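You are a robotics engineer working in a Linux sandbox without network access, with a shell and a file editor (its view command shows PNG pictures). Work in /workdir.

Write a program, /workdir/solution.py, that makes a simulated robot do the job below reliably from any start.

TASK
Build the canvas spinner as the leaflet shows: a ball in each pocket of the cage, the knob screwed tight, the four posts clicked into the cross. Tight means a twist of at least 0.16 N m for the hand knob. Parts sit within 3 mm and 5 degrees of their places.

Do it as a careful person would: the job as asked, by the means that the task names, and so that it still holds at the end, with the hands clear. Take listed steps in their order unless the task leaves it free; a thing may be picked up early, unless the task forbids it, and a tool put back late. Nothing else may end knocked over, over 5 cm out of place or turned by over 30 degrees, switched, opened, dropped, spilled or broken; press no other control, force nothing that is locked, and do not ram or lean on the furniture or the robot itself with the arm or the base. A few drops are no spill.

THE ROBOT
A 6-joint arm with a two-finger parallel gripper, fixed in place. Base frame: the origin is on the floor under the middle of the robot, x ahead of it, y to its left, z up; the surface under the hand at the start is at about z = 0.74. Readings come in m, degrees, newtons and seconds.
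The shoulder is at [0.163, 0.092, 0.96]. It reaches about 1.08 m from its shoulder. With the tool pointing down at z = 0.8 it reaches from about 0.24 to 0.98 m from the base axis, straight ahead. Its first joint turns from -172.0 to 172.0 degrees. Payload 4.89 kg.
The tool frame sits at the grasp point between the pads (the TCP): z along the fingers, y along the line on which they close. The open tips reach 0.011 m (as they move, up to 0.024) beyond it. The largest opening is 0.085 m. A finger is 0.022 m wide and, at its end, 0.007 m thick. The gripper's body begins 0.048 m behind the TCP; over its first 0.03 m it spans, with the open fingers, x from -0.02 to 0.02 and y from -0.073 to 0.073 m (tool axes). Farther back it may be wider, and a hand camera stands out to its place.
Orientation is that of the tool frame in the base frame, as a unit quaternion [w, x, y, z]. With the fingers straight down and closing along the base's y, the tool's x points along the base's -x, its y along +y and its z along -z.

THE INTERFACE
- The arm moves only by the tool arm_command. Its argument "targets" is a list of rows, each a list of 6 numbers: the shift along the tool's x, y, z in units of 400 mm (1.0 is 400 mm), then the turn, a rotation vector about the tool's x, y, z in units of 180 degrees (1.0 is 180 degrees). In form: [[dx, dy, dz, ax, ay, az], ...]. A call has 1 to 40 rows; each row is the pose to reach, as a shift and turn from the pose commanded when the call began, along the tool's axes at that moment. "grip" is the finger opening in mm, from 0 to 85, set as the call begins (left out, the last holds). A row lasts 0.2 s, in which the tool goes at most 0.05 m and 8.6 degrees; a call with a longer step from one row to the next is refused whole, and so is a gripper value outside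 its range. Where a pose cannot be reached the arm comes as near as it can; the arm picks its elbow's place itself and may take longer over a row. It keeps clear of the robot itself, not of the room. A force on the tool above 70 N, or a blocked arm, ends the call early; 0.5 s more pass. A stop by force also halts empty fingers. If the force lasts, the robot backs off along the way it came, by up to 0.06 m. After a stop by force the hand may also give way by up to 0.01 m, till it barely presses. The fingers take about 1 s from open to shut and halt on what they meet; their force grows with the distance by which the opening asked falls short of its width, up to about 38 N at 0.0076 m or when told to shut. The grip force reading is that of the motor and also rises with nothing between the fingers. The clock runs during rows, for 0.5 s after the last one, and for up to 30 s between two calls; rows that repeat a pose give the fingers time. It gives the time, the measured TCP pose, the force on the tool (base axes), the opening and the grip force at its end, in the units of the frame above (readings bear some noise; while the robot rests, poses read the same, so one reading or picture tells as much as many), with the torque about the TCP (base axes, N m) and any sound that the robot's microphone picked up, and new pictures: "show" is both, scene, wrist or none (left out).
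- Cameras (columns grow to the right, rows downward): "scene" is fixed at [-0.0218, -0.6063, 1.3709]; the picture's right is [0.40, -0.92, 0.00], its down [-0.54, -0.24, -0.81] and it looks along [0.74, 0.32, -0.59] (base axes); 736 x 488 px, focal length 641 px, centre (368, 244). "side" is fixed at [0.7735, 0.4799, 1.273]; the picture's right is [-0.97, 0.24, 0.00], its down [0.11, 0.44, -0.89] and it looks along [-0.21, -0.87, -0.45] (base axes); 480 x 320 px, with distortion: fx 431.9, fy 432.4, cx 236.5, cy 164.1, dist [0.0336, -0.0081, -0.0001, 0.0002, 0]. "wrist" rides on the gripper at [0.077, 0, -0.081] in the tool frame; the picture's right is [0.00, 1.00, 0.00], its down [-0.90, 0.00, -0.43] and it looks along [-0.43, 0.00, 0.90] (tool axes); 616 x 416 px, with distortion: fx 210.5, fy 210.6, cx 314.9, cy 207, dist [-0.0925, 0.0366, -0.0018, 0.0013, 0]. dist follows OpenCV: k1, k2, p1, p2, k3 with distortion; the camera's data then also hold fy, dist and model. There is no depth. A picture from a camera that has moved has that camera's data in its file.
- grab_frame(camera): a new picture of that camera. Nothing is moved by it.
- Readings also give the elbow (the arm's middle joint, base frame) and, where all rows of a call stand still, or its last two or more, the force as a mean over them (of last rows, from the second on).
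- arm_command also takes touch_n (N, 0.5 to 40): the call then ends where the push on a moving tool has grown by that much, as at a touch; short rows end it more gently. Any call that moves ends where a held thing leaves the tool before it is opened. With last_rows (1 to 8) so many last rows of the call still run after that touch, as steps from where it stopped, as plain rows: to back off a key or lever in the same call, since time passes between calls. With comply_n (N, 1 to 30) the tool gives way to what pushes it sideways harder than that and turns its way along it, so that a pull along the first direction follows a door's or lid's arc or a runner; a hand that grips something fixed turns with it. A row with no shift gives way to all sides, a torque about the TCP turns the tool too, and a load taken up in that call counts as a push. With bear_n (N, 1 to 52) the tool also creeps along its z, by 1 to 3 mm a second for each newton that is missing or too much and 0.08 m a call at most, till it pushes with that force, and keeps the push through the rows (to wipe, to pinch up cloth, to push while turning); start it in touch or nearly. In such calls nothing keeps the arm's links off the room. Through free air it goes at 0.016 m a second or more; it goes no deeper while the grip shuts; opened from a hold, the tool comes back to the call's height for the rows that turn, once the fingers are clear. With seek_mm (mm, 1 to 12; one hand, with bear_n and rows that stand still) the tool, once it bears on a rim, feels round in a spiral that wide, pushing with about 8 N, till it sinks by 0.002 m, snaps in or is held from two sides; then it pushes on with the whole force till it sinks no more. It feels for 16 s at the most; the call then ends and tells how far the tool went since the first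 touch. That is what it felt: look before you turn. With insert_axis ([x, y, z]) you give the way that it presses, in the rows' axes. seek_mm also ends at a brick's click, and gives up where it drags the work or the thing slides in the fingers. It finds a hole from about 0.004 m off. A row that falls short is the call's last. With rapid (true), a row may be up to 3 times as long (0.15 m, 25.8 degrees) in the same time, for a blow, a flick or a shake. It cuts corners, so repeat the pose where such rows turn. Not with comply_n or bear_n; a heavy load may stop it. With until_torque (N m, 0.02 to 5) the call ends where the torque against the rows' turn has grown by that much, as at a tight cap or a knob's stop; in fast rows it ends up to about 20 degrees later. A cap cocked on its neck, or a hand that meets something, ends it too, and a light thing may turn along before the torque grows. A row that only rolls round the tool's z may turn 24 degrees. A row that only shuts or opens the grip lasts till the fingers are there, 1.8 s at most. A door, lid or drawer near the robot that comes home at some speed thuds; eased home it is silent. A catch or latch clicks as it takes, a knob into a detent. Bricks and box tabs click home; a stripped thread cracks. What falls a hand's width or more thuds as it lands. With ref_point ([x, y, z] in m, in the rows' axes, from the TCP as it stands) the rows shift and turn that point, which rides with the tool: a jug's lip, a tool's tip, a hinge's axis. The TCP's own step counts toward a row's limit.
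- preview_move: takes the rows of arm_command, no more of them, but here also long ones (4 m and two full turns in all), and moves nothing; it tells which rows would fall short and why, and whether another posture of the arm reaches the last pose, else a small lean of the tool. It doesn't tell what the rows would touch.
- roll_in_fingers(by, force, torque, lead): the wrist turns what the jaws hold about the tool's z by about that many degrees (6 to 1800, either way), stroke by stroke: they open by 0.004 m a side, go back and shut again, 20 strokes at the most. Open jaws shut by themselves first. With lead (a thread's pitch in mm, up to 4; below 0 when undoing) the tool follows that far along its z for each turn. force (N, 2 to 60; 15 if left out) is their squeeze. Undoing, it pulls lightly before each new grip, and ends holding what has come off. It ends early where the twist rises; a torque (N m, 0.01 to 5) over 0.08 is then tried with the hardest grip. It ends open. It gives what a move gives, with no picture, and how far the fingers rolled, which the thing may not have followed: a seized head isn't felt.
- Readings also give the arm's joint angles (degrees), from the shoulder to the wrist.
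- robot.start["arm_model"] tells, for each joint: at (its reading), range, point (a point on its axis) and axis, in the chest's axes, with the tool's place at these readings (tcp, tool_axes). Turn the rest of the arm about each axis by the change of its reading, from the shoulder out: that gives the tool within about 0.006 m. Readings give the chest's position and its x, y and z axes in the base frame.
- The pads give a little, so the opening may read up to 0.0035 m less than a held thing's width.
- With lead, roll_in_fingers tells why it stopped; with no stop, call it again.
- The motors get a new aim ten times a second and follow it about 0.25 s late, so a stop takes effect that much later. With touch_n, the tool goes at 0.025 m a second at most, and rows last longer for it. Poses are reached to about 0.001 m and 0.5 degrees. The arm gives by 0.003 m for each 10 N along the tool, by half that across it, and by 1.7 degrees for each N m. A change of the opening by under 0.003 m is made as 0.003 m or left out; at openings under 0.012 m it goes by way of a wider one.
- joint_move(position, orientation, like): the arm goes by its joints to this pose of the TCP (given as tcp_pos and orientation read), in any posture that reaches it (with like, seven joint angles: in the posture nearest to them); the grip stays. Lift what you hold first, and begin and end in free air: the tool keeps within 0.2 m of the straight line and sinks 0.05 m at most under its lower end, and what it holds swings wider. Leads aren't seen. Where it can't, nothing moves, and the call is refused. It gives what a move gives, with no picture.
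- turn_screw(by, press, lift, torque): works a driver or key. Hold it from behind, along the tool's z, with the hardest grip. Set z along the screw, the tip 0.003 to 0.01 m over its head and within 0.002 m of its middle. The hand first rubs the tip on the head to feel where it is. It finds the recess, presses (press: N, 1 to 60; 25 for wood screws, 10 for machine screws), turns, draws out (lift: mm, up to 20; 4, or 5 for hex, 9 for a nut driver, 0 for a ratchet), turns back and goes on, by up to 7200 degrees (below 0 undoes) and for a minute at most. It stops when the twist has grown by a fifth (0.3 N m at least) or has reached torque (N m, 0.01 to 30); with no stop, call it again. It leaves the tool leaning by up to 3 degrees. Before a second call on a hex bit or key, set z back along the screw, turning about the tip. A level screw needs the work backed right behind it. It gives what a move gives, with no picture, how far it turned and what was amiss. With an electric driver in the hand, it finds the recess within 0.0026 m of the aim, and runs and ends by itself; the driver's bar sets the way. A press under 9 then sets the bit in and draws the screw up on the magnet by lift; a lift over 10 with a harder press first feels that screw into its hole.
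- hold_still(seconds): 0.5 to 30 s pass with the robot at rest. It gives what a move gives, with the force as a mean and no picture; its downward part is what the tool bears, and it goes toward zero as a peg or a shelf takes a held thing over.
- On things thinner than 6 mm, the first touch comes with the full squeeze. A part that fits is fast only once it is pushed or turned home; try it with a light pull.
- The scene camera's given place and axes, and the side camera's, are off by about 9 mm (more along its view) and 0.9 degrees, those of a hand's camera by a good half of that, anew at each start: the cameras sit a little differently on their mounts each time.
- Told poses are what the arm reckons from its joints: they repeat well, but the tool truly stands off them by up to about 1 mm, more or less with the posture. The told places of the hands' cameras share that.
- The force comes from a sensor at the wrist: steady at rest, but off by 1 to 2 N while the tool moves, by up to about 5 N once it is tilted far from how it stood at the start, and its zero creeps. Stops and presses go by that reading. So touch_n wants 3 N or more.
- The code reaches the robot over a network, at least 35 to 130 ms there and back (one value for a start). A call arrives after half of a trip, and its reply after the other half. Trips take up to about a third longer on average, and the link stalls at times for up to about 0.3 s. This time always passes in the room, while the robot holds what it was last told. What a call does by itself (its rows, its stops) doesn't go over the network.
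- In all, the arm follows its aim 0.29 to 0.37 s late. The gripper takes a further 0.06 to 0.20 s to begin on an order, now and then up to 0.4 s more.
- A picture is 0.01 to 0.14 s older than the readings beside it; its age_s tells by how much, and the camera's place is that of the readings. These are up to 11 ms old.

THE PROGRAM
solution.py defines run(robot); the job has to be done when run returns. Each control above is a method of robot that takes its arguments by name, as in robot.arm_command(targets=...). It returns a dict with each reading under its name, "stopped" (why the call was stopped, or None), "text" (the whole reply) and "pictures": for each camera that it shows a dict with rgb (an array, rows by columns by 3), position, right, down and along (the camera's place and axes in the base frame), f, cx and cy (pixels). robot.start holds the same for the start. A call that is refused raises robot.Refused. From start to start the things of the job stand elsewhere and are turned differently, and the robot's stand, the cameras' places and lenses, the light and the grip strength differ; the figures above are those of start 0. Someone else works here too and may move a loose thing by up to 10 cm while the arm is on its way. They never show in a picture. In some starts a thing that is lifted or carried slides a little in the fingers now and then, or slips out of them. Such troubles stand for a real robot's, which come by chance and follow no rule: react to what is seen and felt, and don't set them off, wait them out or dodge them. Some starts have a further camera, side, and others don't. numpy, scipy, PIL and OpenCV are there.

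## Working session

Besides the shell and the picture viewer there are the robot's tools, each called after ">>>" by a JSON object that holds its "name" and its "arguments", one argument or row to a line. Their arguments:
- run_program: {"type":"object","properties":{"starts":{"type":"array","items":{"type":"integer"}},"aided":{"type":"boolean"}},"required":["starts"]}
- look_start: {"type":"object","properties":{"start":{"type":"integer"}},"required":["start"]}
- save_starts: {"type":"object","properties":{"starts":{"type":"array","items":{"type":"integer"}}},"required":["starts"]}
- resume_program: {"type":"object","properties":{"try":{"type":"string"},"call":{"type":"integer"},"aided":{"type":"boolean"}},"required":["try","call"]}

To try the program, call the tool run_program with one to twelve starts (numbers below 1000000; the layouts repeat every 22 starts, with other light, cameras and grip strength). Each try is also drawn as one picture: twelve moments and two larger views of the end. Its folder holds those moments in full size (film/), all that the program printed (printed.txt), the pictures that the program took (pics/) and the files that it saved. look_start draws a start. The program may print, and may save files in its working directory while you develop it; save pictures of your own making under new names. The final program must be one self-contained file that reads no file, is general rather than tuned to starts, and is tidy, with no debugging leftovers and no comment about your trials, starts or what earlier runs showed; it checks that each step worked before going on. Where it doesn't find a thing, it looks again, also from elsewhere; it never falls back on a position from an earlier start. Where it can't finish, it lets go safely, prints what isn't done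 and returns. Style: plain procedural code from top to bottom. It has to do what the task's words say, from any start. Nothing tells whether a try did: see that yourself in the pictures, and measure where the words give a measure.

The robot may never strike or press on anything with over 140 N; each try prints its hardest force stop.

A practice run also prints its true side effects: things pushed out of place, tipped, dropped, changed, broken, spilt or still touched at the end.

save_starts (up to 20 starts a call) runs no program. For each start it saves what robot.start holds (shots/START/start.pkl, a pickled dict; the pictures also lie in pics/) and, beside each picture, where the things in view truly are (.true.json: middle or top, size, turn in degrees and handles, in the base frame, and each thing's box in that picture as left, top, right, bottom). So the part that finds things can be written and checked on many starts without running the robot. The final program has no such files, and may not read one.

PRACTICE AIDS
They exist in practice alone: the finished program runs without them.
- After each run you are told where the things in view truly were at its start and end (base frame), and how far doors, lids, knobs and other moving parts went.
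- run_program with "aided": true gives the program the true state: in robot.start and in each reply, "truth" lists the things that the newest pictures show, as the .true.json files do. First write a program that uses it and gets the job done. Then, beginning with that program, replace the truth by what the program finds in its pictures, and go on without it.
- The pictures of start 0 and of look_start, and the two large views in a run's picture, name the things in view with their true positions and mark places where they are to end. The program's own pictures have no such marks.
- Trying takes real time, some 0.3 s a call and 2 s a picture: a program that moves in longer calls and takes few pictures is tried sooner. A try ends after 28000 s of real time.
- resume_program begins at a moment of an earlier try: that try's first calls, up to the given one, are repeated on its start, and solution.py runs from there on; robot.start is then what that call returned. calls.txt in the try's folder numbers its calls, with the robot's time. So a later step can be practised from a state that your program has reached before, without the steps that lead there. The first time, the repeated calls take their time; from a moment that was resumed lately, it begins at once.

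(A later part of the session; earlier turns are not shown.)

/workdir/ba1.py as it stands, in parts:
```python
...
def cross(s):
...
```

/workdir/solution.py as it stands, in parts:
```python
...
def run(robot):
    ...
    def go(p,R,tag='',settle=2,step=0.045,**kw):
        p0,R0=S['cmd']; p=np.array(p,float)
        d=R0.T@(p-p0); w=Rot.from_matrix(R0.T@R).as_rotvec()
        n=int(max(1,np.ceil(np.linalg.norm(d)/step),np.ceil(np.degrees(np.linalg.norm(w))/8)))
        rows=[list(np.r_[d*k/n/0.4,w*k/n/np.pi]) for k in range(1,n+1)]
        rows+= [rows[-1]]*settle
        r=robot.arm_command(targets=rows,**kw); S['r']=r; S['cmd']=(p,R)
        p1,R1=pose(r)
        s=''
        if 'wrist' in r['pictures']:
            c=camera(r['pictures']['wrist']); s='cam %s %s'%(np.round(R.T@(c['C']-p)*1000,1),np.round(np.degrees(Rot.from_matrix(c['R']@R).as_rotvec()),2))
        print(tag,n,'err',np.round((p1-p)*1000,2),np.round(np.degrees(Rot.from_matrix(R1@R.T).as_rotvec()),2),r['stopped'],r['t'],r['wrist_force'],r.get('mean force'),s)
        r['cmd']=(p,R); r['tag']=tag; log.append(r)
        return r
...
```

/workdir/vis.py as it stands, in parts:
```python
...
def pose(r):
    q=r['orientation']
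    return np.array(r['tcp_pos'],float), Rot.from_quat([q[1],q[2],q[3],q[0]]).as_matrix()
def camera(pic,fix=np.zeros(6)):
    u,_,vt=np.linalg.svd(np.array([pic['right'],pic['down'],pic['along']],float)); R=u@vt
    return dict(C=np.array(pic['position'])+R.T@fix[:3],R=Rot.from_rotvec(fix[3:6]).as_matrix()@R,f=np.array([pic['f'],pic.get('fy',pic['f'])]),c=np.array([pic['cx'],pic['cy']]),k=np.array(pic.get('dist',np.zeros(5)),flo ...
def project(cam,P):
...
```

View /workdir/v/a.png

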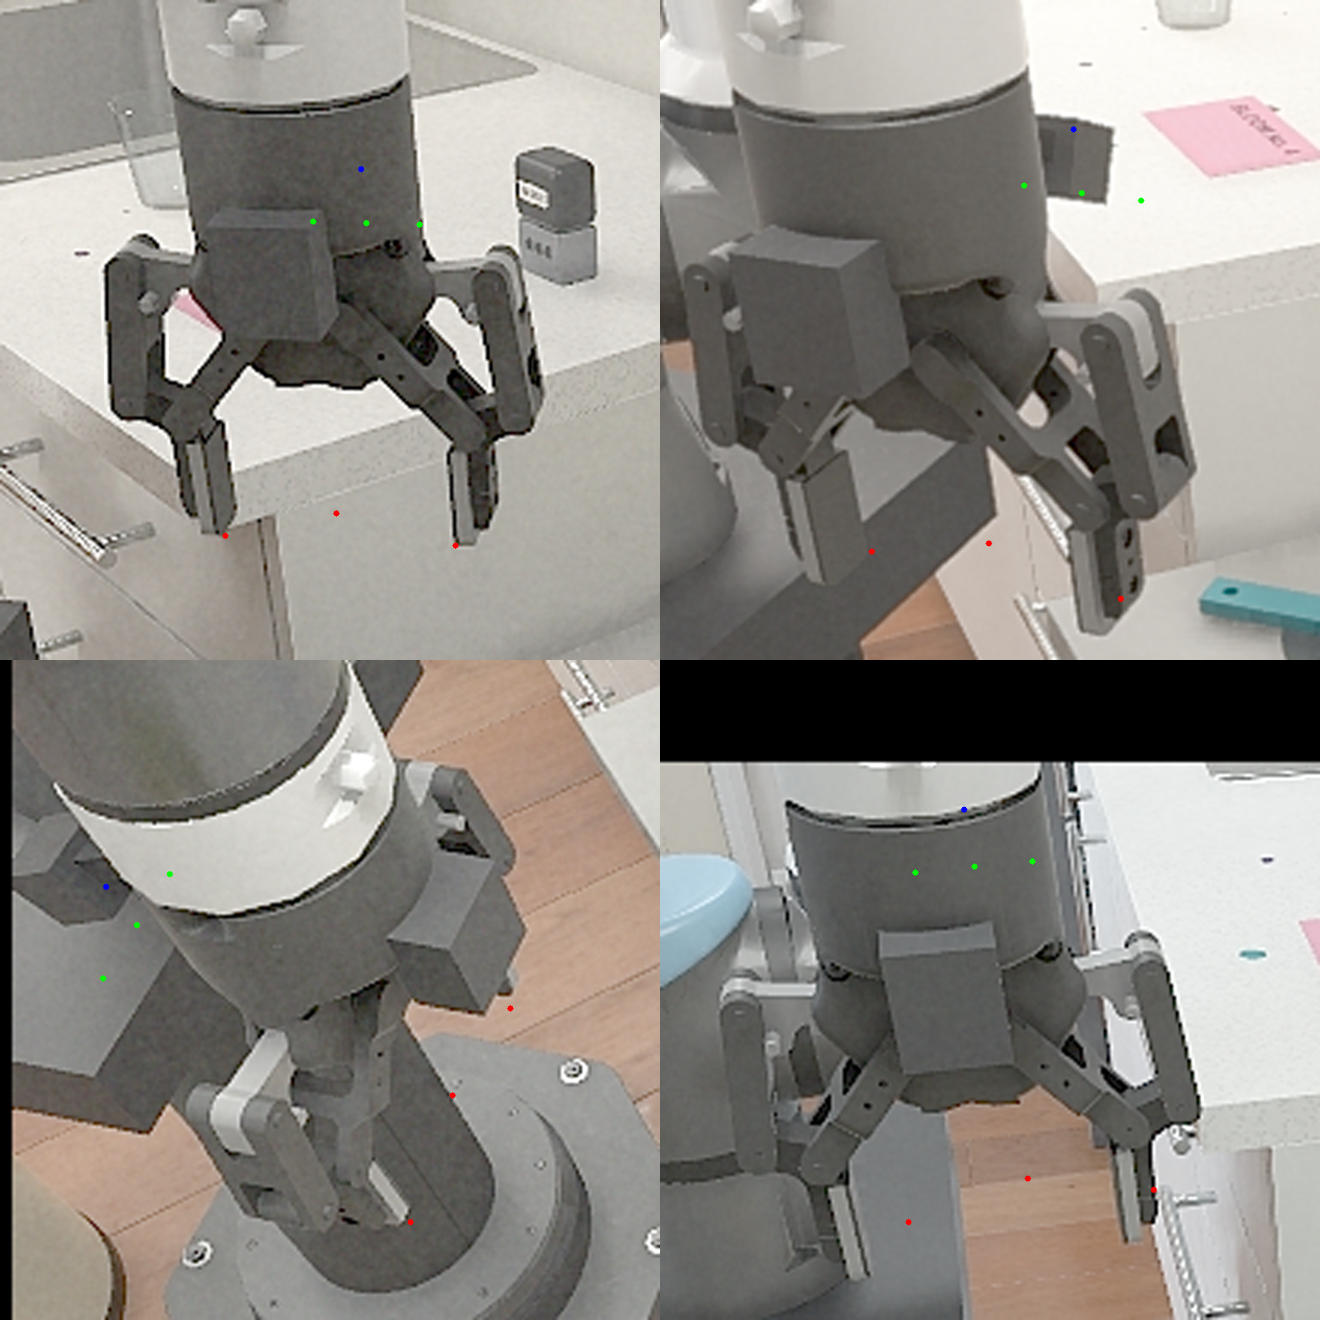

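```bash
cd /workdir; mkdir -p src; cat > src/10_head.py <<'E'
"""Builds the canvas spinner: cage, five balls, cross, knob and four posts, in the leaflet's order.

Lengths are in metres and angles in radians unless a name says otherwise. A pose is a pair
(position, rotation matrix). A part is a dict with its kind and the pose of its own frame, whose
z is the part's axis.
"""
import itertools

import cv2
import numpy as np
from scipy.spatial import cKDTree
from scipy.spatial.transform import Rotation

MM = 0.001
DEG = np.pi / 180
UP = np.array([0.0, 0.0, 1.0])
TABLE = 0.74

# Sizes of the parts. Profiles run from the bottom to the top as (radius, height).
BALL_RADIUS = 9.5 * MM
BOARD = np.array([90, 250, 13]) * MM
LEAFLET = np.array([420, 193, 265]) * MM
PLATFORM_TOP, STUD_TOP = 22 * MM, 76.7 * MM
CAGE_PLATE, CAGE_TOP, POCKET_CIRCLE = 6 * MM, 17 * MM, 40 * MM
ARM_TOP, CROSS_TOP, HOLE_CIRCLE = 14 * MM, 24 * MM, 86 * MM
PEG, POST_TOP, POST_RADIUS = 9 * MM, 45 * MM, 9 * MM
PROFILES = {
    'foot': np.array([(0, 0), (75, 0), (75, 10), (56, 20), (0, 20)]) * MM,
    'knob': np.array([(0, -7), (14.7, -7), (14.7, 4), (11.5, 7), (0, 7)]) * MM,
    'post': np.array([(0, 0), (3, 0), (4, 1), (4, 9), (9, 9), (9, 31), (2.5, 45), (0, 45)]) * MM,
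}
PLATFORM_RADIUS = 52 * MM


class Unfinished(Exception):
    """A step of the job could not be done."""


# ---------------------------------------------------------------- geometry

def unit(v):
    v = np.asarray(v, float)
    return v / np.maximum(np.linalg.norm(v, axis=-1, keepdims=True), 1e-12)


def turn(rotation_vector):
    return Rotation.from_rotvec(rotation_vector).as_matrix()


def turn_vector(matrix):
    return Rotation.from_matrix(matrix).as_rotvec()


def heading(azimuth):
    azimuth = np.asarray(azimuth, float)
    return np.stack([np.cos(azimuth), np.sin(azimuth), np.zeros_like(azimuth)], -1)


def azimuth_of(v):
    return np.arctan2(v[..., 1], v[..., 0])


def wrap(angle, period=2 * np.pi):
    return (angle + period / 2) % period - period / 2


def angle_between(a, b):
    return np.arccos(np.clip(unit(a) @ unit(b), -1, 1))


def swing(a, b):
    """The shortest rotation vector that takes direction a to direction b."""
    return unit(np.cross(a, b)) * angle_between(a, b)


def flat_gap(a, b):
    return np.linalg.norm((np.asarray(a) - b)[..., :2], axis=-1)


def at_height(p, z):
    return np.array([p[0], p[1], z])


def circle(radius, count):
    return radius * heading(np.arange(count) * 2 * np.pi / count)


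def upright(azimuth):
    """The tool pointing down, its camera toward the azimuth."""
    x = heading(azimuth)
    return np.column_stack([x, np.cross(-UP, x), -UP])


def make_part(kind, p, R=None):
    return {'kind': kind, 'p': np.array(p, float), 'R': np.eye(3) if R is None else R}


def points_of(part, local):
    return np.asarray(local) @ part['R'].T + part['p']

E
cat > src/20_arm.py <<'E'

# ---------------------------------------------------------------- the arm

def arm_sizes(start):
    """Link lengths of the arm, from its model."""
    model = start['arm_model']
    base, shoulder, _, elbow, wrist1, wrist2, _ = np.array(model['point'])
    side = np.array(model['axis'][1])
    tcp = np.array(model['tcp'])
    wrist = wrist2 + np.array(model['axis'][5]) * ((tcp - wrist2) @ model['axis'][5])
    return {'shoulder': base + start['chest position'],
            'offset': (tcp - base) @ side,
            'upper': np.linalg.norm(np.cross(elbow - shoulder, side)),
            'fore': np.linalg.norm(np.cross(wrist1 - elbow, side)),
            'wrist': np.linalg.norm(np.cross(wrist - wrist1, side)),
            'hand': np.linalg.norm(tcp - wrist)}


def posture(arm, p, R):
    """Where the arm's joints lie for a tool pose, and how near they are to their ends."""
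    z = R[:, 2]
    wrist = p - arm['hand'] * z
    out = wrist - arm['shoulder']
    first = azimuth_of(out) - np.arcsin(min(1.0, arm['offset'] / np.hypot(*out[:2])))
    side = heading(first + np.pi / 2)
    link = unit(np.cross(z, side))
    knuckle = wrist - arm['wrist'] * link
    fore_end = knuckle - arm['offset'] * side
    span = np.linalg.norm(fore_end - arm['shoulder'])
    along = (fore_end - arm['shoulder']) / span
    ahead = (span ** 2 + arm['upper'] ** 2 - arm['fore'] ** 2) / (2 * span)
    rise = np.sqrt(max(0.0, arm['upper'] ** 2 - ahead ** 2))
    return {'joints': [wrist, knuckle, fore_end,
                       arm['shoulder'] + ahead * along + rise * np.cross(along, side)],
            'spare': arm['upper'] + arm['fore'] - span, 'span': span, 'along': along,
            'bend': angle_between(z, side),
            'roll': np.arctan2(np.cross(-link, R[:, 0]) @ z, -link @ R[:, 0])}


def reachable(arm, p, R, spare=12 * MM):
    joints = posture(arm, p, R)
    return (joints['spare'] > spare and joints['span'] > 0.26 and abs(joints['roll']) < 165 * DEG
            and abs(joints['bend'] - np.pi / 2) < 62 * DEG)


def finger_reach(opening):
    """How far the finger tips stand beyond the TCP."""
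    return np.sqrt((57.15 * MM) ** 2 - (opening / 2 - 6.3 * MM) ** 2) - 33 * MM


def tool_pose(reply):
    w, x, y, z = reply['orientation']
    return np.array(reply['tcp_pos'], float), Rotation.from_quat([x, y, z, w]).as_matrix()


def note_reply(bot, reply, aim=None):
    """Keeps the reply and follows the commanded pose; aim is that pose where it is known."""
    bot['reply'] = reply
    bot['sounds'].append(str(reply.get('sound') or ''))
    p, R = tool_pose(reply)
    if aim is not None and not reply['stopped']:
        slack = turn_vector(R @ aim[1].T)
        if np.linalg.norm(p - aim[0]) < 1.5 * MM and np.linalg.norm(slack) < 0.6 * DEG:
            p, R = aim[0] + 0.2 * (p - aim[0]), turn(0.2 * slack) @ aim[1]
    bot['p'], bot['R'] = p, R
    return reply


def command(bot, poses, **options):
    p0, R0 = bot['p'], bot['R']
    rows = [np.r_[R0.T @ (p - p0) / 0.4, turn_vector(R0.T @ R) / np.pi].tolist() for p, R in poses]
    return note_reply(bot, bot['robot'].arm_command(targets=rows, **options), poses[-1])


def line(bot, p, R=None, step=0.03, rest=1, **options):
    """One straight move of the tool."""
    p0, R0 = bot['p'], bot['R']
    twist = np.zeros(3) if R is None else turn_vector(R @ R0.T)
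    count = int(max(1, np.ceil(np.linalg.norm(p - p0) / step), np.ceil(np.linalg.norm(twist) / (7 * DEG))))
    count = min(count, 40 - rest)
    shares = [k / count for k in range(1, count + 1)] + [1.0] * rest
    return command(bot, [(p0 + s * (p - p0), turn(s * twist) @ R0) for s in shares], **options)


def set_grip(bot, opening):
    """Moves the fingers alone, and gives the opening that they come to."""
    aim = bot['p'], bot['R']
    command(bot, [aim], grip=round(opening / MM, 1))
    return bot['reply']['opening']


def turning_path(arm, start, goal, count):
    """Orientations between two poses, the way round that the last joint allows."""
    (p0, R0), (p1, R1) = start, goal
    lean0, lean1 = swing(-UP, R0[:, 2]), swing(-UP, R1[:, 2])
    az0, az1 = azimuth_of(turn(-lean0) @ R0[:, 0]), azimuth_of(turn(-lean1) @ R1[:, 0])
    wanted = posture(arm, p1, R1)['roll'] - posture(arm, p0, R0)['roll']
    wanted -= wrap(azimuth_of(p1 - arm['shoulder']) - azimuth_of(p0 - arm['shoulder']))
    change = wrap(az1 - az0 + wanted) - wanted
    return [turn(lean0 + s * (lean1 - lean0)) @ upright(az0 + s * change)
            for s in np.linspace(0, 1, count)]


def route(arm, start, goal, height):
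    """Poses that rise, cross at the given height and come down, drawn in where the arm is too short."""
    corners = [start[0], goal[0]]
    turns = turning_path(arm, start, goal, 60)
    poses = [(p, start[1]) for p in np.linspace(start[0], at_height(start[0], max(height, start[0][2])), 20)]
    poses += zip(np.linspace(*[at_height(c, max(height, c[2])) for c in corners], 60), turns)
    poses += [(p, goal[1]) for p in np.linspace(at_height(goal[0], max(height, goal[0][2])), goal[0], 20)]
    least = min(12 * MM, posture(arm, *start)['spare'], posture(arm, *goal)['spare'])
    drawn = []
    for p, R in poses:
        joints = posture(arm, p, R)
        drawn.append((p - max(0.0, least - joints['spare']) * unit(joints['along'] * [1, 1, 0]), R))
    return drawn


def follow(bot, poses, step=0.04, **options):
    """Runs through closely spaced poses in even rows. Tells whether it came to the end."""
    moves = [max(np.linalg.norm(b[0] - a[0]) / step, np.linalg.norm(turn_vector(b[1] @ a[1].T)) / (7.5 * DEG))
             for a, b in zip(poses, poses[1:])]
    clock = np.r_[0, np.cumsum(moves)] + 1e-9 * np.arange(len(poses))
    rows = []
    for share in np.interp(np.linspace(0, clock[-1], int(clock[-1]) + 2)[1:], clock, np.arange(len(poses))):
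        k = min(int(share), len(poses) - 2)
        (pa, Ra), (pb, Rb) = poses[k], poses[k + 1]
        rows.append((pa + (share - k) * (pb - pa), turn((share - k) * turn_vector(Rb @ Ra.T)) @ Ra))
    rows.append(rows[-1])
    while rows:
        turned = [np.linalg.norm(turn_vector(R @ bot['R'].T)) > 160 * DEG for _, R in rows[:40]]
        count = turned.index(True) if True in turned else len(turned)
        batch, rows = rows[:count], rows[count:]
        if command(bot, batch, **options)['stopped']:
            return False
    return True


def travel(bot, p, R, height=TABLE + 0.15, **options):
    return follow(bot, route(bot['arm'], (bot['p'], bot['R']), (p, R), height), **options)

E
cat > src/30_see.py <<'E'

# ---------------------------------------------------------------- pictures

COLOURS = {'yellow': (0.5, 0.5, -1.0), 'teal': (-1.0, 0.5, 0.5), 'red': (0.5, -1.0, 0.5),
           'wood': (1.0, 0.0, -1.0), 'blue': (-1.0, 0.0, 1.0), 'dark': (-0.6, -0.4, 0.0)}
EDGE_COLOUR = {'cage': 'yellow', 'cross': 'teal', 'post': 'red', 'board': 'wood',
               'foot': 'dark', 'knob': 'dark'}


def make_view(picture, reply):
    """A picture with its camera's data, scaled so that the grey table is 1 in each colour."""
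    rgb = picture['rgb'].astype(np.float32)
    pixels = rgb[::3, ::3].reshape(-1, 3)
    grey = pixels[(np.ptp(pixels, axis=1) < 0.22 * pixels.max(1)) & (pixels.mean(1) > 70)]
    u, _, vt = np.linalg.svd(np.array([picture['right'], picture['down'], picture['along']], float))
    return {'rgb': rgb / np.median(grey if len(grey) > 200 else pixels + 1, axis=0),
            'told': (np.array(picture['position'], float), u @ vt),
            'eye': np.array(picture['position'], float), 'axes': u @ vt,
            'f': np.array([picture['f'], picture.get('fy', picture['f'])]),
            'centre': np.array([picture['cx'], picture['cy']]),
            'dist': np.array(picture.get('dist', np.zeros(5)), float),
            'tool': tool_pose(reply), 'opening': reply['opening']}


def correct_view(view, mount):
    """Applies the camera mount's error: a shift and a turn in the camera's axes."""
    eye, axes = view['told']
    view['eye'], view['axes'] = eye + mount[:3] @ axes, turn(mount[3:]) @ axes
    return view


def look(bot):
    """A new picture of the hand's camera, taken at rest."""
    reply = command(bot, [(bot['p'], bot['R'])], show='wrist')
    return correct_view(make_view(reply['pictures']['wrist'], reply), bot['mount'])


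def project(view, points):
    q = (points - view['eye']) @ view['axes'].T
    depth = np.maximum(q[..., 2], 1e-3)
    x, y = q[..., 0] / depth, q[..., 1] / depth
    k1, k2, p1, p2, k3 = view['dist']
    r2 = np.minimum(x * x + y * y, 9.0)
    gain = 1 + r2 * (k1 + r2 * (k2 + r2 * k3))
    bent = np.stack([x * gain + 2 * p1 * x * y + p2 * (r2 + 2 * x * x),
                     y * gain + p1 * (r2 + 2 * y * y) + 2 * p2 * x * y], -1)
    return bent * view['f'] + view['centre']


def rays(view, pixels):
    matrix = np.array([[view['f'][0], 0, view['centre'][0]], [0, view['f'][1], view['centre'][1]], [0, 0, 1]])
    flat = cv2.undistortPointsIter(np.asarray(pixels, np.float64).reshape(-1, 1, 2), matrix, view['dist'],
                                   None, None, (cv2.TERM_CRITERIA_COUNT, 30, 0))[:, 0]
    return unit(np.c_[flat, np.ones(len(flat))]) @ view['axes']


def sample(image, pixels):
    pixels = np.clip(pixels, -1e4, 1e4).astype(np.float32)
    return cv2.remap(image, pixels[..., 0], pixels[..., 1], cv2.INTER_CUBIC, borderMode=cv2.BORDER_REPLICATE)


def colour(rgb, name):
    return rgb @ np.array(COLOURS[name], np.float32)


def in_sight(view, points):
    """Which points lie in the picture and not behind the hand."""
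    pixels = project(view, points)
    height, width = view['rgb'].shape[:2]
    seen = (np.abs(pixels - [width / 2, height / 2]) < [width / 2 - 5, height / 2 - 5]).all(-1)
    p, R = view['tool']
    eye, way = (view['eye'] - p) @ R, (points - view['eye']) @ R
    if np.linalg.norm(eye) > 0.2:
        return seen
    half, tip = view['opening'] / 2, finger_reach(view['opening'])
    blocks = [((-0.022, -0.08, -0.1), (0.022, 0.08, -0.044))]
    for inner, outer, wide, end in ((half - 0.001, half + 0.012, 0.0125, tip + 0.001),
                                    (min(half, 0.012) - 0.002, half + 0.045, 0.021, -0.03),
                                    (half - 0.002, half + 0.04, 0.021, tip - 0.033)):
        blocks += [((-wide, inner, -0.1), (wide, outer, end)), ((-wide, -outer, -0.1), (wide, -inner, end))]
    way = np.where(np.abs(way) < 1e-9, 1e-9, way)
    for low, high in blocks:
        a, b = (low - eye) / way, (high - eye) / way
        enter, leave = np.minimum(a, b).max(-1), np.maximum(a, b).min(-1)
        seen &= ~((enter < leave) & (leave > 0) & (enter < 1))
    return seen


# ---------------------------------------------------------------- outlines

def rim_edges(radius, count, centre, outward=1):
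    normals = circle(1.0, count)
    return normals * radius + centre, normals * outward


def straight_edges(a, b, count):
    return np.linspace(a, b, count), np.tile(unit(np.cross(np.subtract(b, a), UP)), (count, 1))


def top_edges(kind):
    """Points on the edges of a flat part's top, each with the normal of the wall under it."""
    if kind == 'cage':
        edges = [rim_edges(55 * MM, 72, CAGE_PLATE * UP)]
        edges += [rim_edges(9.5 * MM, 24, c + CAGE_PLATE * UP, -1) for c in circle(POCKET_CIRCLE, 5)]
    elif kind == 'cross':
        arm = [straight_edges(*(np.array([(ax, ay, 0), (bx, by, 0)]) * MM + ARM_TOP * UP), count)
               for ax, ay, bx, by, count in ((28, -12, 97, -12, 18), (100, -9, 100, 9, 8), (97, 12, 28, 12, 18))]
        arm.append(rim_edges(4.1 * MM, 12, (HOLE_CIRCLE, 0, ARM_TOP), -1))
        edges = [(points @ R.T, walls @ R.T) for R in (turn(k * np.pi / 2 * UP) for k in range(4))
                 for points, walls in arm]
    else:
        corners = np.array([(0.5, -0.5, 1), (0.5, 0.5, 1), (-0.5, 0.5, 1), (-0.5, -0.5, 1)]) * BOARD
        edges = [straight_edges(a, b, int(np.linalg.norm(b - a) / (4 * MM)))
                 for a, b in zip(corners, np.roll(corners, -1, 0))]
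    return [np.vstack(column) for column in zip(*edges)]


def round_outline(profile, eye, spacing):
    """The outline of a turned part seen from the eye: points, tangents and outward normals."""
    slopes = unit(np.diff(profile, axis=0)[:, ::-1] * [1, -1])
    points, tangents, normals = [], [], []
    for k, (radius, z) in enumerate(profile[1:-1]):
        out = circle(1.0, int(2 * np.pi * radius / spacing) + 4)
        rim = out * radius + z * UP
        below, above = (out * slopes[j, 0] + UP * slopes[j, 1] for j in (k, k + 1))
        keep = (((eye - rim) * below).sum(1) > 0) != (((eye - rim) * above).sum(1) > 0)
        points.append(rim[keep])
        tangents.append(np.cross(UP, out[keep]))
        normals.append((below + above)[keep])
    for (r0, z0), (r1, z1), (across, along) in zip(profile, profile[1:], slopes):
        cosine = (r0 * across - along * (eye[2] - z0)) / (np.hypot(*eye[:2]) * across + 1e-12)
        count = int(np.hypot(r1 - r0, z1 - z0) / spacing)
        if abs(cosine) < 1 and count > 1:
            for out in heading(azimuth_of(eye) + np.arccos(cosine) * np.array([1, -1])):
                a, b = out * r0 + z0 * UP, out * r1 + z1 * UP
                points.append(np.linspace(a, b, count + 2)[1:-1])
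                tangents.append(np.tile(unit(b - a), (count, 1)))
                normals.append(np.tile(out * across + UP * along, (count, 1)))
    points, tangents, normals = np.vstack(points), np.vstack(tangents), np.vstack(normals)
    probes = points[:, None] + unit(eye - points)[:, None] * np.linspace(-0.04, 0.04, 41)[:, None]
    solid = np.interp(probes[..., 2], profile[:, 1] + 1e-9 * np.arange(len(profile)), profile[:, 0])
    free = (np.hypot(probes[..., 0], probes[..., 1]) > solid - 0.5 * MM).all(1)
    return points[free], tangents[free], normals[free]


def outline(part, view):
    """A part's edges that the view can show: points, and in the picture their places and outward normals."""
    kind = part['kind']
    eye = (view['eye'] - part['p']) @ part['R']
    if kind in PROFILES:
        points, tangents, normals = round_outline(PROFILES[kind], eye, (6 if kind == 'foot' else 1.5) * MM)
        if kind == 'foot':
            rim, inward = rim_edges(PLATFORM_RADIUS, 72, PLATFORM_TOP * UP, -1)
            points, normals = np.vstack([points, rim]), np.vstack([normals, inward])
            tangents = np.vstack([tangents, np.cross(UP, inward)])
    else:
        points, normals = top_edges(kind)
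        sharp = (unit(eye - points) * normals).sum(1) < 0.05
        points, normals = points[sharp], normals[sharp]
        tangents = np.cross(UP, normals)
    points = points_of(part, points)
    pixels = project(view, points)
    along = unit(project(view, points + 1e-4 * tangents @ part['R'].T) - pixels)
    across = along[:, ::-1] * [1, -1]
    across *= np.sign(((project(view, points + 1e-4 * normals @ part['R'].T) - pixels) * across).sum(1))[:, None]
    seen = in_sight(view, points)
    return points[seen], pixels[seen], across[seen]


def edge_offsets(image, pixels, across, reach):
    """How far out from each place the image falls most steeply, and by how much it falls there."""
    steps = np.arange(-reach - 1.5, reach + 1.6, 0.5)
    profile = sample(image, pixels[:, None] + across[:, None] * steps[:, None])
    fall = profile[:, :-4] - profile[:, 4:]
    best = (fall * (1 - 0.3 * (steps[2:-2] / reach) ** 2))[:, 1:-1].argmax(1) + 1
    a, b, c = (fall[np.arange(len(best)), best + k] for k in (-1, 0, 1))
    peak = np.clip(0.5 * (a - c) / np.minimum(a - 2 * b + c, -1e-6), -1, 1)
    return steps[best + 2] + 0.5 * peak, np.where((b >= a) & (b >= c), b, 0)


def edge_equations(part, view, reach):
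    """Edge misses in pixels, their weights, and how they change with the part's and the camera's pose."""
    points, pixels, across = outline(part, view)
    if len(points) < 6:
        return np.zeros(0), np.zeros(0), np.zeros((0, 6)), np.zeros((0, 6))
    image = colour(view['rgb'], EDGE_COLOUR[part['kind']])
    miss, fall = edge_offsets(image, pixels, across, reach)
    strong = np.clip(fall / max(0.06, 0.5 * np.percentile(fall, 70)), 0, 1) ** 2 * (fall > 0.03)
    slope = np.stack([((project(view, points + 1e-5 * e) - pixels) * across).sum(1) for e in np.eye(3)], 1) / 1e-5
    by_part = np.c_[slope, np.cross(points - part['p'], slope)]
    by_camera = np.c_[-slope @ view['axes'].T, np.cross(points - view['eye'], slope) @ view['axes'].T]
    return miss, strong, by_part, by_camera


def fit(part, views, spread, reaches=(6, 4, 3, 2, 2), frame=np.eye(3)):
    """Moves a part's model onto its edges in the views.

    spread is how far its three shifts and three turns, along the frame's axes, may be off.
    The result holds 'match', the share of its outline that was found, and 'count', the points looked at.
    """
    fitted, moved = dict(part), np.zeros(6)
    basis = np.kron(np.eye(2), frame)
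    prior = 1 / np.square(spread)
    for reach in reaches:
        miss, strong, slopes, _ = map(np.concatenate, zip(*(edge_equations(fitted, v, reach) for v in views)))
        slopes, step = slopes @ basis, np.zeros(6)
        for _ in range(6):
            weight = strong / (1 + ((miss - slopes @ step) / (0.25 * reach)) ** 2) / reach
            step = np.linalg.solve((slopes.T * weight) @ slopes + np.diag(prior),
                                   (slopes.T * weight) @ miss - prior * moved)
        moved += step
        fitted['p'], fitted['R'] = part['p'] + frame @ moved[:3], turn(frame @ moved[3:]) @ part['R']
    found = (np.abs(miss - slopes @ step) < 0.9) & (strong > 0.25)
    fitted['match'], fitted['count'] = found.sum() / max(len(found), 1), len(found)
    return fitted


FIXED = 1e-6
LYING = np.array([20 * MM, 20 * MM, FIXED, FIXED, FIXED, 20 * DEG])


def fit_mount(parts, views, mount, reaches):
    """Finds the error of the hand camera's mount from several views of parts that lie on the table."""
    parts = [dict(part) for part in parts]
    size = 6 + 4 * len(parts)
    prior = 1 / np.square(np.r_[[5 * MM] * 3, [0.6 * DEG] * 3, [20 * MM, 20 * MM, 0.15 * MM, 0.3] * len(parts)])
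    for reach in reaches:
        rows = []
        for view in views:
            correct_view(view, mount)
            for k, part in enumerate(parts):
                miss, strong, by_part, by_camera = edge_equations(part, view, reach)
                slopes = np.zeros((len(miss), size))
                slopes[:, :6], slopes[:, 6 + 4 * k:10 + 4 * k] = by_camera, by_part[:, [0, 1, 2, 5]]
                rows.append((miss, strong, slopes))
        miss, strong, slopes = map(np.concatenate, zip(*rows))
        moved = np.r_[mount, np.ravel([(0, 0, part['p'][2] - TABLE, 0) for part in parts])]
        step = np.zeros(size)
        for _ in range(6):
            weight = strong / (1 + ((miss - slopes @ step) / (0.25 * reach)) ** 2) / reach
            step = np.linalg.solve((slopes.T * weight) @ slopes + np.diag(prior),
                                   (slopes.T * weight) @ miss - prior * moved)
        mount = mount + step[:6]
        for part, change in zip(parts, step[6:].reshape(-1, 4)):
            part['p'], part['R'] = part['p'] + change[:3], turn(change[3] * UP) @ part['R']
    for view in views:
        correct_view(view, mount)
    found = (np.abs(miss - slopes @ step) < 0.9) & (strong > 0.25)
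    return mount, parts, found.sum() / max(len(found), 1)

E
cat > build.sh <<'E'
#!/bin/bash
# usage: build.sh [main file]   -> core.py (library) and solution.py (library + main)
cd /workdir; cat src/[1-8]*.py > core.py; cat core.py ${1:-src/90_main.py} > solution.py
E
chmod +x build.sh; touch src/90_main.py; ./build.sh
cat > dev.py <<'E'
from core import *
import pickle,glob,json
np.set_printoptions(precision=4,suppress=True,linewidth=200)
def draw(view,parts,box=None,S=4,gamma=0.8):
    im=(np.clip(view['rgb']/1.5,0,1)**gamma*255).astype(np.uint8)[...,::-1]
    if box is None: x0,y0,x1,y1=0,0,im.shape[1],im.shape[0]
    elif np.isscalar(box):
        c=project(view,parts[0]['p']).astype(int); x0,y0,x1,y1=c[0]-box//2,c[1]-box//2,c[0]+box//2,c[1]+box//2
    else: x0,y0,x1,y1=box
    im=cv2.copyMakeBorder(im,500,500,500,500,cv2.BORDER_CONSTANT)[y0+500:y1+500,x0+500:x1+500]
    im=cv2.resize(im,None,fx=S,fy=S,interpolation=cv2.INTER_CUBIC)
    for p in parts:
        if p['kind']=='ball':
            w=unit(view['eye']-p['p']); a=unit(np.cross(w,[1,0,0])); px=project(view,p['p']+circle(BALL_RADIUS,24)@np.array([a,np.cross(w,a),w]))
        else: px=outline(p,view)[1]
        for u in (px-[x0,y0]+0.5)*S-0.5: cv2.circle(im,(int(u[0]*4),int(u[1]*4)),5,(0,255,0),-1,cv2.LINE_AA,2)
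    return im
def sheet(ims,cols,out='/workdir/v/a.png'):
    h=max(i.shape[0] for i in ims);w=max(i.shape[1] for i in ims)
    M=np.zeros(((len(ims)+cols-1)//cols*h,cols*w,3),np.uint8)
    for k,i in enumerate(ims): M[k//cols*h:k//cols*h+i.shape[0],k%cols*w:k%cols*w+i.shape[1]]=i
    cv2.imwrite(out,M)
def lying(c,az):
    a=heading(az); return make_part('post',np.array(c)-a*0.0225,np.column_stack([UP,np.cross(a,UP),a]))
E
cat > t1.py <<'E'
from dev import *
import core,time
from scipy.optimize import least_squares
L=pickle.load(open('runs/003_start8/log.pkl','rb')); V1=[make_view(r['pictures']['wrist'],r) for r in L if 'wrist' in r['pictures']]
L=pickle.load(open('runs/004_start8/log.pkl','rb')); V2=[make_view(r['pictures']['wrist'],r) for r in L if 'wrist' in r['pictures']]
cage=make_part('cage',[.291,.576,.74],turn(UP*.313)); cross=make_part('cross',[.29,.372,.74],turn(UP*np.pi/4))
for V in (V2[8:32],V2[8:16],V2[16:24],V2[24:32],V1[:12]):
    t=time.time(); m,P,q=fit_mount([cage,cross],V,np.zeros(6),(12,8,6,4,3,2,2)); print(m*1000,P[0]['p'],P[1]['p'],q,time.time()-t)
m,P,q=fit_mount([cage,cross],V2[8:32],np.zeros(6),(12,8,6,4,3,2,2)); np.save('m8.npy',m)
for v in V1+V2: correct_view(v,m)
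foot=fit(make_part('foot',[.461,.403,.74]),V1[1:7]+V2[32:],LYING); print(foot['p'],foot['match'])
knob=fit(make_part('knob',[.698,.636,.747]),V1[19:22],LYING); print(knob['p'],knob['match'])
best=max((fit(lying([.673,.277,.749],a),V1[13:16],LYING) for a in np.arange(8)*np.pi/4),key=lambda p:p['match']); print(best['p'],best['R'][:,2],best['match'])
b2=max((fit(lying([.423,.62,.749],a),V1[22:25],LYING) for a in np.arange(8)*np.pi/4),key=lambda p:p['match']); print(b2['p'],b2['match'])
sheet([draw(V2[34],[foot],200,3),draw(V1[6],[foot],200,3),draw(V1[20],[knob],74,8),draw(V1[14],[best],120,5),draw(V1[15],[best],120,5),draw(V1[23],[b2],150,4)],3)
E
python3 t1.py
```

```text
[-2.8739 -2.3259  1.072  -0.1247  1.8184  3.1507] [0.2905 0.5766 0.7398] [0.29   0.3726 0.7393] 0.8590371277029784 0.5925650596618652
[-3.2285 -1.6301  0.5082 -1.8955  0.5264  2.5494] [0.2905 0.5769 0.7399] [0.29   0.3725 0.7398] 0.8714681440443214 0.16556000709533691
[-2.6657 -2.6274  0.8714  1.1671  2.7285  2.7226] [0.2906 0.577  0.74  ] [0.29   0.3725 0.7397] 0.8729763387297634 0.16134905815124512
[-2.6702 -1.8682  0.6851 -2.5709  2.9775  1.4818] [0.2905 0.5765 0.7398] [0.2899 0.3728 0.7398] 0.8244788164088769 0.15035462379455566
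[-2.2106 -2.2202  0.825   0.8162  4.31    3.3825] [0.2903 0.5767 0.7401] [0.2899 0.3727 0.7399] 0.8796198521647307 0.20235252380371094
[0.4611 0.4036 0.74  ] 0.47047371836469826
[0.6981 0.6366 0.747 ] 0.9156118143459916
[0.6579 0.261  0.749 ] [ 0.6829  0.7305 -0.    ] 0.8045112781954887
[0.445  0.6194 0.749 ] 0.7948717948717948
```

View /workdir/v/a.png

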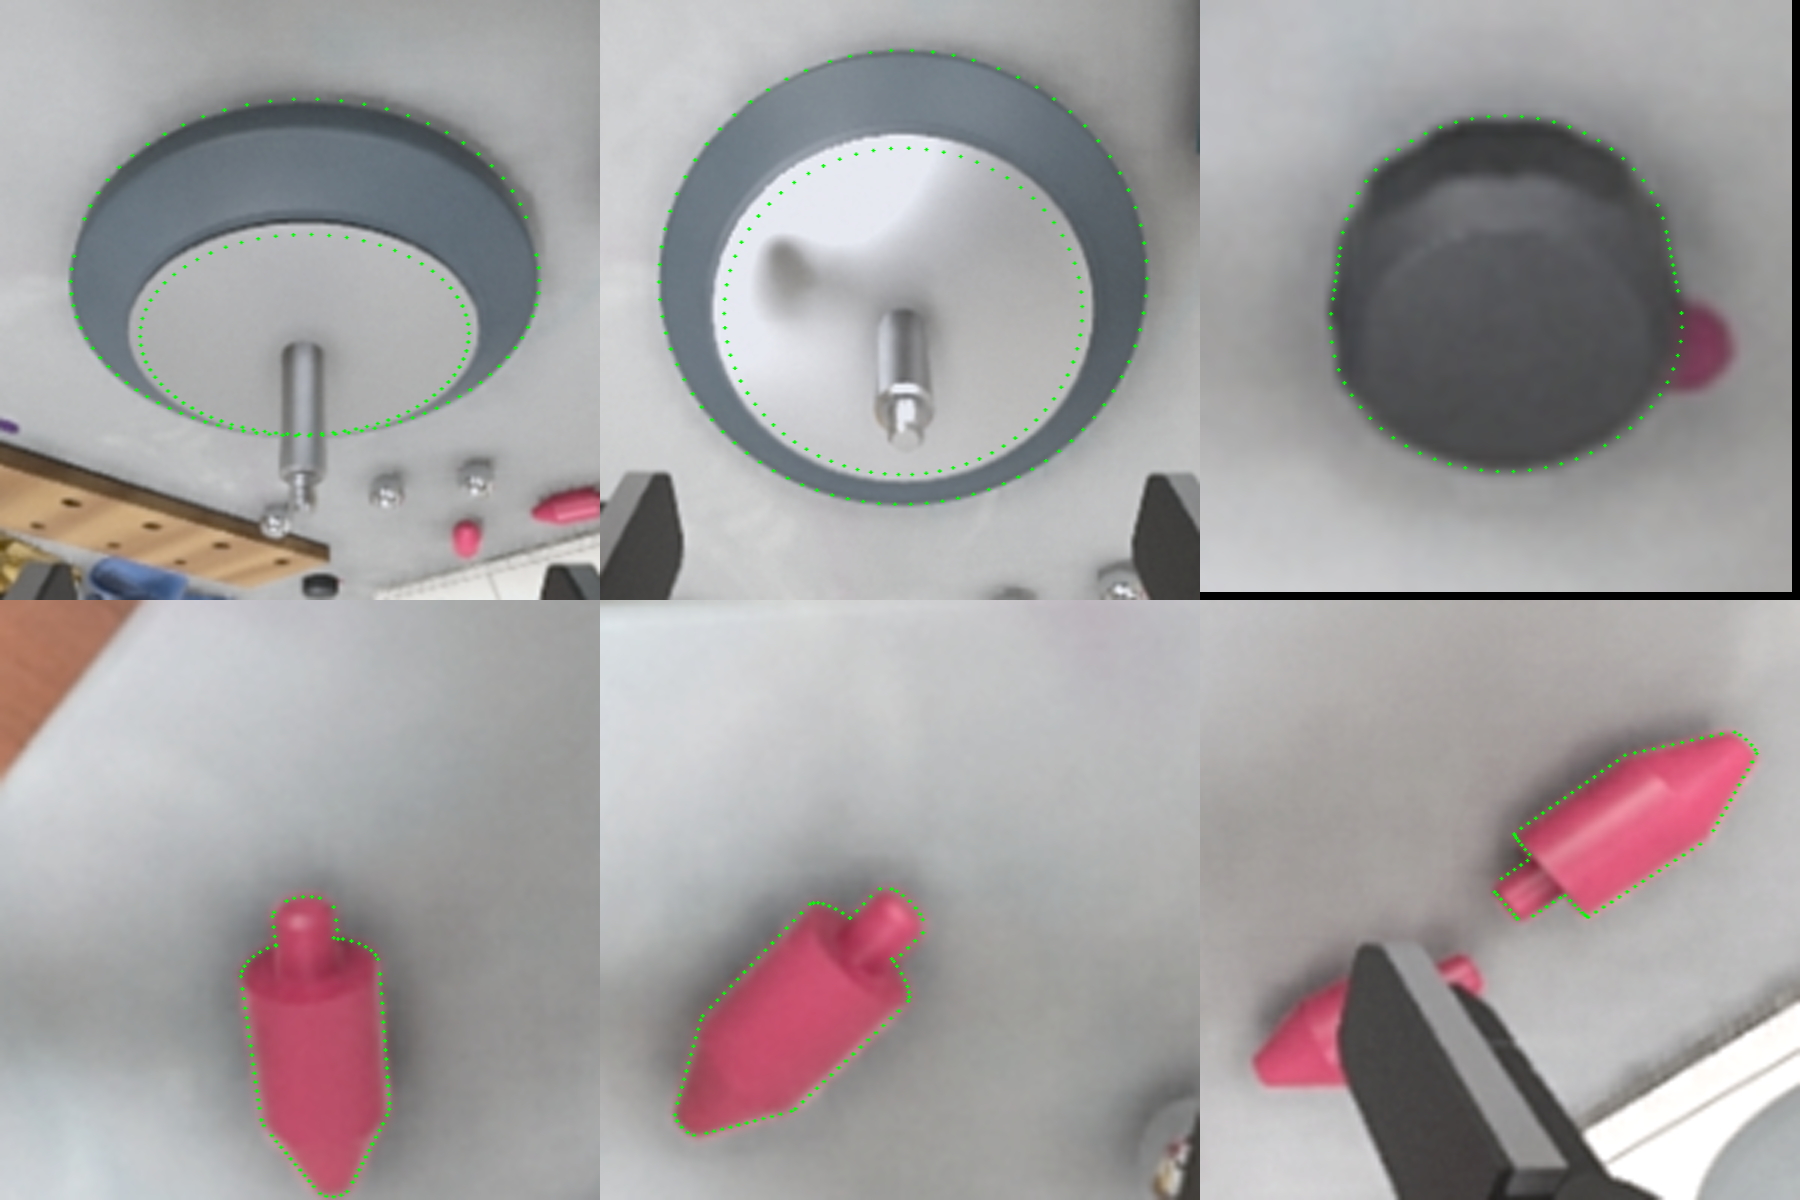

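```bash
cd /workdir; cat > t2.py <<'E'
exec(open('t1.py').read().split('for V in (')[0])
m=np.load('m8.npy')
for v in V1+V2: correct_view(v,m)
def tune(parts_views,setter,x0):
    x=np.array(x0,float)
    def cost(x):
        setter(x); out=[]
        for p,V in parts_views:
            f=fit(p,V,LYING,(3,2,2))
            e=np.concatenate([np.where(q[1]>.25,q[0],0) for q in (edge_equations(f,v,3) for v in V)]); out.append(np.log1p((e/.4)**2))
        return np.concatenate(out).mean()
    b=cost(x)
    for st in (1,.5,.25,.12):
        for rep in range(2):
            for k in range(len(x)):
                for s in(st,-st):
                    y=x.copy();y[k]+=s;c=cost(y)
                    if c<b: b,x=c,y;break
    print(x,b)
def sf(x):
    core.PLATFORM_RADIUS=x[0]*MM; core.PROFILES['foot']=np.array([(0,0),(x[4],0),(x[1],x[2]),(x[3],20),(0,20)])*MM
tune([(make_part('foot',[.461,.4036,.74]),V1[1:7]+V2[32:])],sf,[55,75,9,57,74])
def sp(x): core.PROFILES['post']=np.array([(0,0),(x[0]-1,0),(x[0],1),(x[0],x[1]),(x[2],x[1]),(x[2],x[3]),(x[4],x[5]),(0,x[5])])*MM
pv=[(fit(lying(c,np.radians(a)),V,LYING),V) for c,a,V in (([.673,.277,.749],47,V1[14:16]),([.423,.62,.749],178,V1[23:25]),([.549,.621,.749],144,V1[17:19]))]
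pv[2]=(max((fit(lying([.549,.621,.749],a),V1[17:19],LYING) for a in np.arange(8)*np.pi/4),key=lambda p:p['match']),V1[17:19])
print([(p['match'],p['R'][:,2]) for p,_ in pv])
tune(pv,sp,[4,9,9,31,2.5,45])
def sk(x): core.PROFILES['knob']=np.array([(0,-7),(x[0],-7),(x[0],x[1]),(x[2],7),(0,7)])*MM
tune([(make_part('knob',[.6981,.6366,.747]),V1[19:22])],sk,[14.7,4,11.5])
E
python3 t2.py
```

```text
[55.25 75.   10.5  59.25 74.5 ] 0.2976945314753162
[(np.float64(0.7696629213483146), array([ 0.6823,  0.7311, -0.    ])), (np.float64(0.7669902912621359), array([-0.9977,  0.0684,  0.    ])), (np.float64(0.8), array([-0.5851, -0.811 , -0.    ]))]
[ 3.75  9.12  8.75 30.74  2.75 44.88] 0.23327098541512267
[14.7   3.87 11.5 ] 0.2247504227268221
```

```bash
cd /workdir; python3 - <<'E'
s=open('src/10_head.py').read()
s=s.replace("[(0, 0), (75, 0), (75, 10), (56, 20), (0, 20)]","[(0, 0), (74.6, 0), (75, 10.5), (58, 20), (0, 20)]").replace("[(0, 0), (3, 0), (4, 1), (4, 9), (9, 9), (9, 31), (2.5, 45), (0, 45)]","[(0, 0), (2.8, 0), (3.8, 1), (3.8, 9), (8.85, 9), (8.85, 31), (2.7, 45), (0, 45)]").replace("PLATFORM_RADIUS = 52 * MM","PLATFORM_RADIUS = 55.2 * MM")
open('src/10_head.py','w').write(s)
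s=open('src/20_arm.py').read()
s=s.replace('''def set_grip(''','''def feel(bot, p, force=4.0, step=1.5 * MM):
    """Moves straight toward p until something is touched. Tells whether it was."""
    p0, R0 = bot['p'], bot['R']
    reply = line(bot, p, step=step, rest=0, touch_n=force)
    if 'as was asked' not in (reply['stopped'] or ''):
        return bool(reply['stopped'])
    way = unit(p - p0)
    bot['p'], bot['R'] = p0 + way * ((bot['p'] - p0) @ way), R0
    return True


def set_grip(''')
open('src/20_arm.py','w').write(s)
E
cat > xlib.py <<'E'

import pickle
np.set_printoptions(precision=4,suppress=True,linewidth=200)
STD={'stopped','text','t','tcp_pos','orientation','wrist_force','mean force','moment','opening','grasp_force','joint angles','elbow',"joints allow a turn about the tool's z of",'chest position','chest axes','truth','pictures'}
def say(bot,tag,*a):
    r=bot['reply']
    print(tag,r['t'],r['tcp_pos'],'F',r.get('mean force') or r['wrist_force'],'M',r['moment'],'op',r['opening'],r['grasp_force'],(r['stopped'] or '')[:200],{k:v for k,v in r.items() if k not in STD} or '',*a)
def tru(bot,name):
    return [t for t in bot['reply']['truth'] if t['name']==name]
def xbot(robot,s=8):
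    st=pickle.load(open(f'/workdir/shots/{s}/start.pkl','rb'))
    bot={'robot':robot,'arm':arm_sizes(st),'sounds':[],'mount':np.load(f'/workdir/m{s}.npy')}
    note_reply(bot,robot.start); return bot
SAVED=[]
def keep(v,tag):
    SAVED.append((tag,v)); pickle.dump(SAVED,open('views.pkl','wb')); return v
def both(bot):
    r=command(bot,[(bot['p'],bot['R'])],show='both'); return r
E
cat > x1.py <<'E'
def run(robot):
    bot=xbot(robot); print(bot['arm'])
    az=np.radians(-135); R=upright(az)
    foot=make_part('foot',[.461,.403,.74]); cage=make_part('cage',[.2905,.5766,.74],turn(UP*.313)); cross=make_part('cross',[.29,.3726,.74],turn(UP*np.pi/4))
    # hand picture
    eye=robot.start['pictures']['scene']['position']; print(eye)
    p=np.array([0.72,0.3,1.12]); a=azimuth_of(eye-p)
    Rr=[upright(a+s*np.pi/2) for s in(1,-1)]; Rr=min(Rr,key=lambda R:abs(posture(bot['arm'],p,R)['roll']))
    travel(bot,p,Rr,grip=20); r=both(bot); keep(make_view(r['pictures']['scene'],r),'hand'); print(r['joint angles'],np.degrees(posture(bot['arm'],p,Rr)['roll']))
    travel(bot,at_height(foot['p'],.86),R,grip=45); foot=fit(foot,[keep(look(bot),'foot')],LYING); print(foot['p'],foot['match'])
    travel(bot,at_height(cage['p'],.80),R); cage=fit(cage,[keep(look(bot),'cage')],LYING); print(cage['p'],cage['match'])
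    feel(bot,at_height(cage['p'],TABLE+CAGE_PLATE+1.5*MM+finger_reach(.025)),step=.004); say(bot,'down')
    set_grip(bot,0); say(bot,'grip')
    p,Rt=tool_pose(bot['reply']); rel=Rt.T@(cage['p']-p),Rt.T@cage['R']
    travel(bot,at_height(foot['p'],TABLE+STUD_TOP+.005+.031),R,height=.88); v=keep(look(bot),'cage held'); say(bot,'over')
    p,Rt=v['tool']; guess=make_part('cage',p+Rt@rel[0],Rt@rel[1])
    c=fit(guess,[v],np.array([3*MM,3*MM,1*MM,2*DEG,2*DEG,10*DEG])); print('held',guess['p'],c['p'],c['R'][:,2],c['match'],c['count'])
    f2=fit(foot,[v],LYING,(3,2,2)); print('foot again',f2['p'],f2['match'],f2['count'])
    line(bot,bot['p']+(foot['p']-c['p'])*[1,1,0])
    feel(bot,at_height(bot['p'],TABLE+PLATFORM_TOP+.031-.004),step=.002); say(bot,'lower')
    set_grip(bot,.04); say(bot,'open'); line(bot,at_height(bot['p'],.86)); v=keep(look(bot),'cage on'); print(tru(bot,'ball cage'),tru(bot,'spinner foot'))
    cage=fit(dict(c,p=at_height(foot['p'],TABLE+PLATFORM_TOP)),[v],LYING); print(cage['p'],cage['match'])
    balls=[np.array(t['centre']) for t in robot.start['truth'] if t['name']=='steel ball']
    for k,b in enumerate(balls):
        a=az if k not in (1,2) else np.radians(-100 if k==1 else -180)
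        if k==3: a=np.radians(180)
        travel(bot,at_height(b,.80),upright(a),height=.86,grip=32); keep(look(bot),'ball')
        feel(bot,b+UP*(.024-.005),step=.004); say(bot,'down'); set_grip(bot,0); say(bot,'grip')
        pk=points_of(cage,circle(POCKET_CIRCLE,5)[k]); ra=azimuth_of(pk-cage['p'])
        Rr=min([upright(ra),upright(ra+np.pi)],key=lambda R:abs(posture(bot['arm'],pk,R)['roll']))
        travel(bot,at_height(pk,TABLE+PLATFORM_TOP+BALL_RADIUS+.019+.015),Rr,height=.86); keep(look(bot),'ball held')
        feel(bot,bot['p']-UP*.018); say(bot,'set'); set_grip(bot,.028); say(bot,'open'); line(bot,at_height(bot['p'],.86)); v=keep(look(bot),'ball in')
        cage=fit(cage,[v],LYING); print(cage['p'],np.degrees(azimuth_of(cage['R'][:,0])),cage['match'],[t['centre'] for t in tru(bot,'steel ball')][k:k+1],pk)
    travel(bot,at_height(cross['p'],.81),R,grip=45); cross=fit(cross,[keep(look(bot),'cross')],LYING); print(cross['p'],cross['match'])
    feel(bot,at_height(cross['p'],TABLE+ARM_TOP+1.5*MM+finger_reach(.03)),step=.004); say(bot,'down')
    set_grip(bot,0); say(bot,'grip')
    p,Rt=tool_pose(bot['reply']); rel=Rt.T@(cross['p']-p),Rt.T@cross['R']
    travel(bot,at_height(foot['p'],TABLE+STUD_TOP+.005+.039),R,height=.89); v=keep(look(bot),'cross held'); say(bot,'over')
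    p,Rt=v['tool']; guess=make_part('cross',p+Rt@rel[0],Rt@rel[1])
    c=fit(guess,[v],np.array([3*MM,3*MM,1*MM,2*DEG,2*DEG,10*DEG])); print('held',guess['p'],c['p'],c['R'][:,2],c['match'],c['count'])
    line(bot,bot['p']+(cage['p']-c['p'])*[1,1,0])
    feel(bot,at_height(bot['p'],TABLE+PLATFORM_TOP+.019+.039-.004),step=.002); say(bot,'lower')
    set_grip(bot,.045); say(bot,'open'); line(bot,at_height(bot['p'],.88)); v=keep(look(bot),'cross on'); both(bot); print(tru(bot,'spinner cross'),tru(bot,'spinner foot'))
E
cat xlib.py x1.py > xx.py; ./build.sh xx.py
```

```text
(no output)
```

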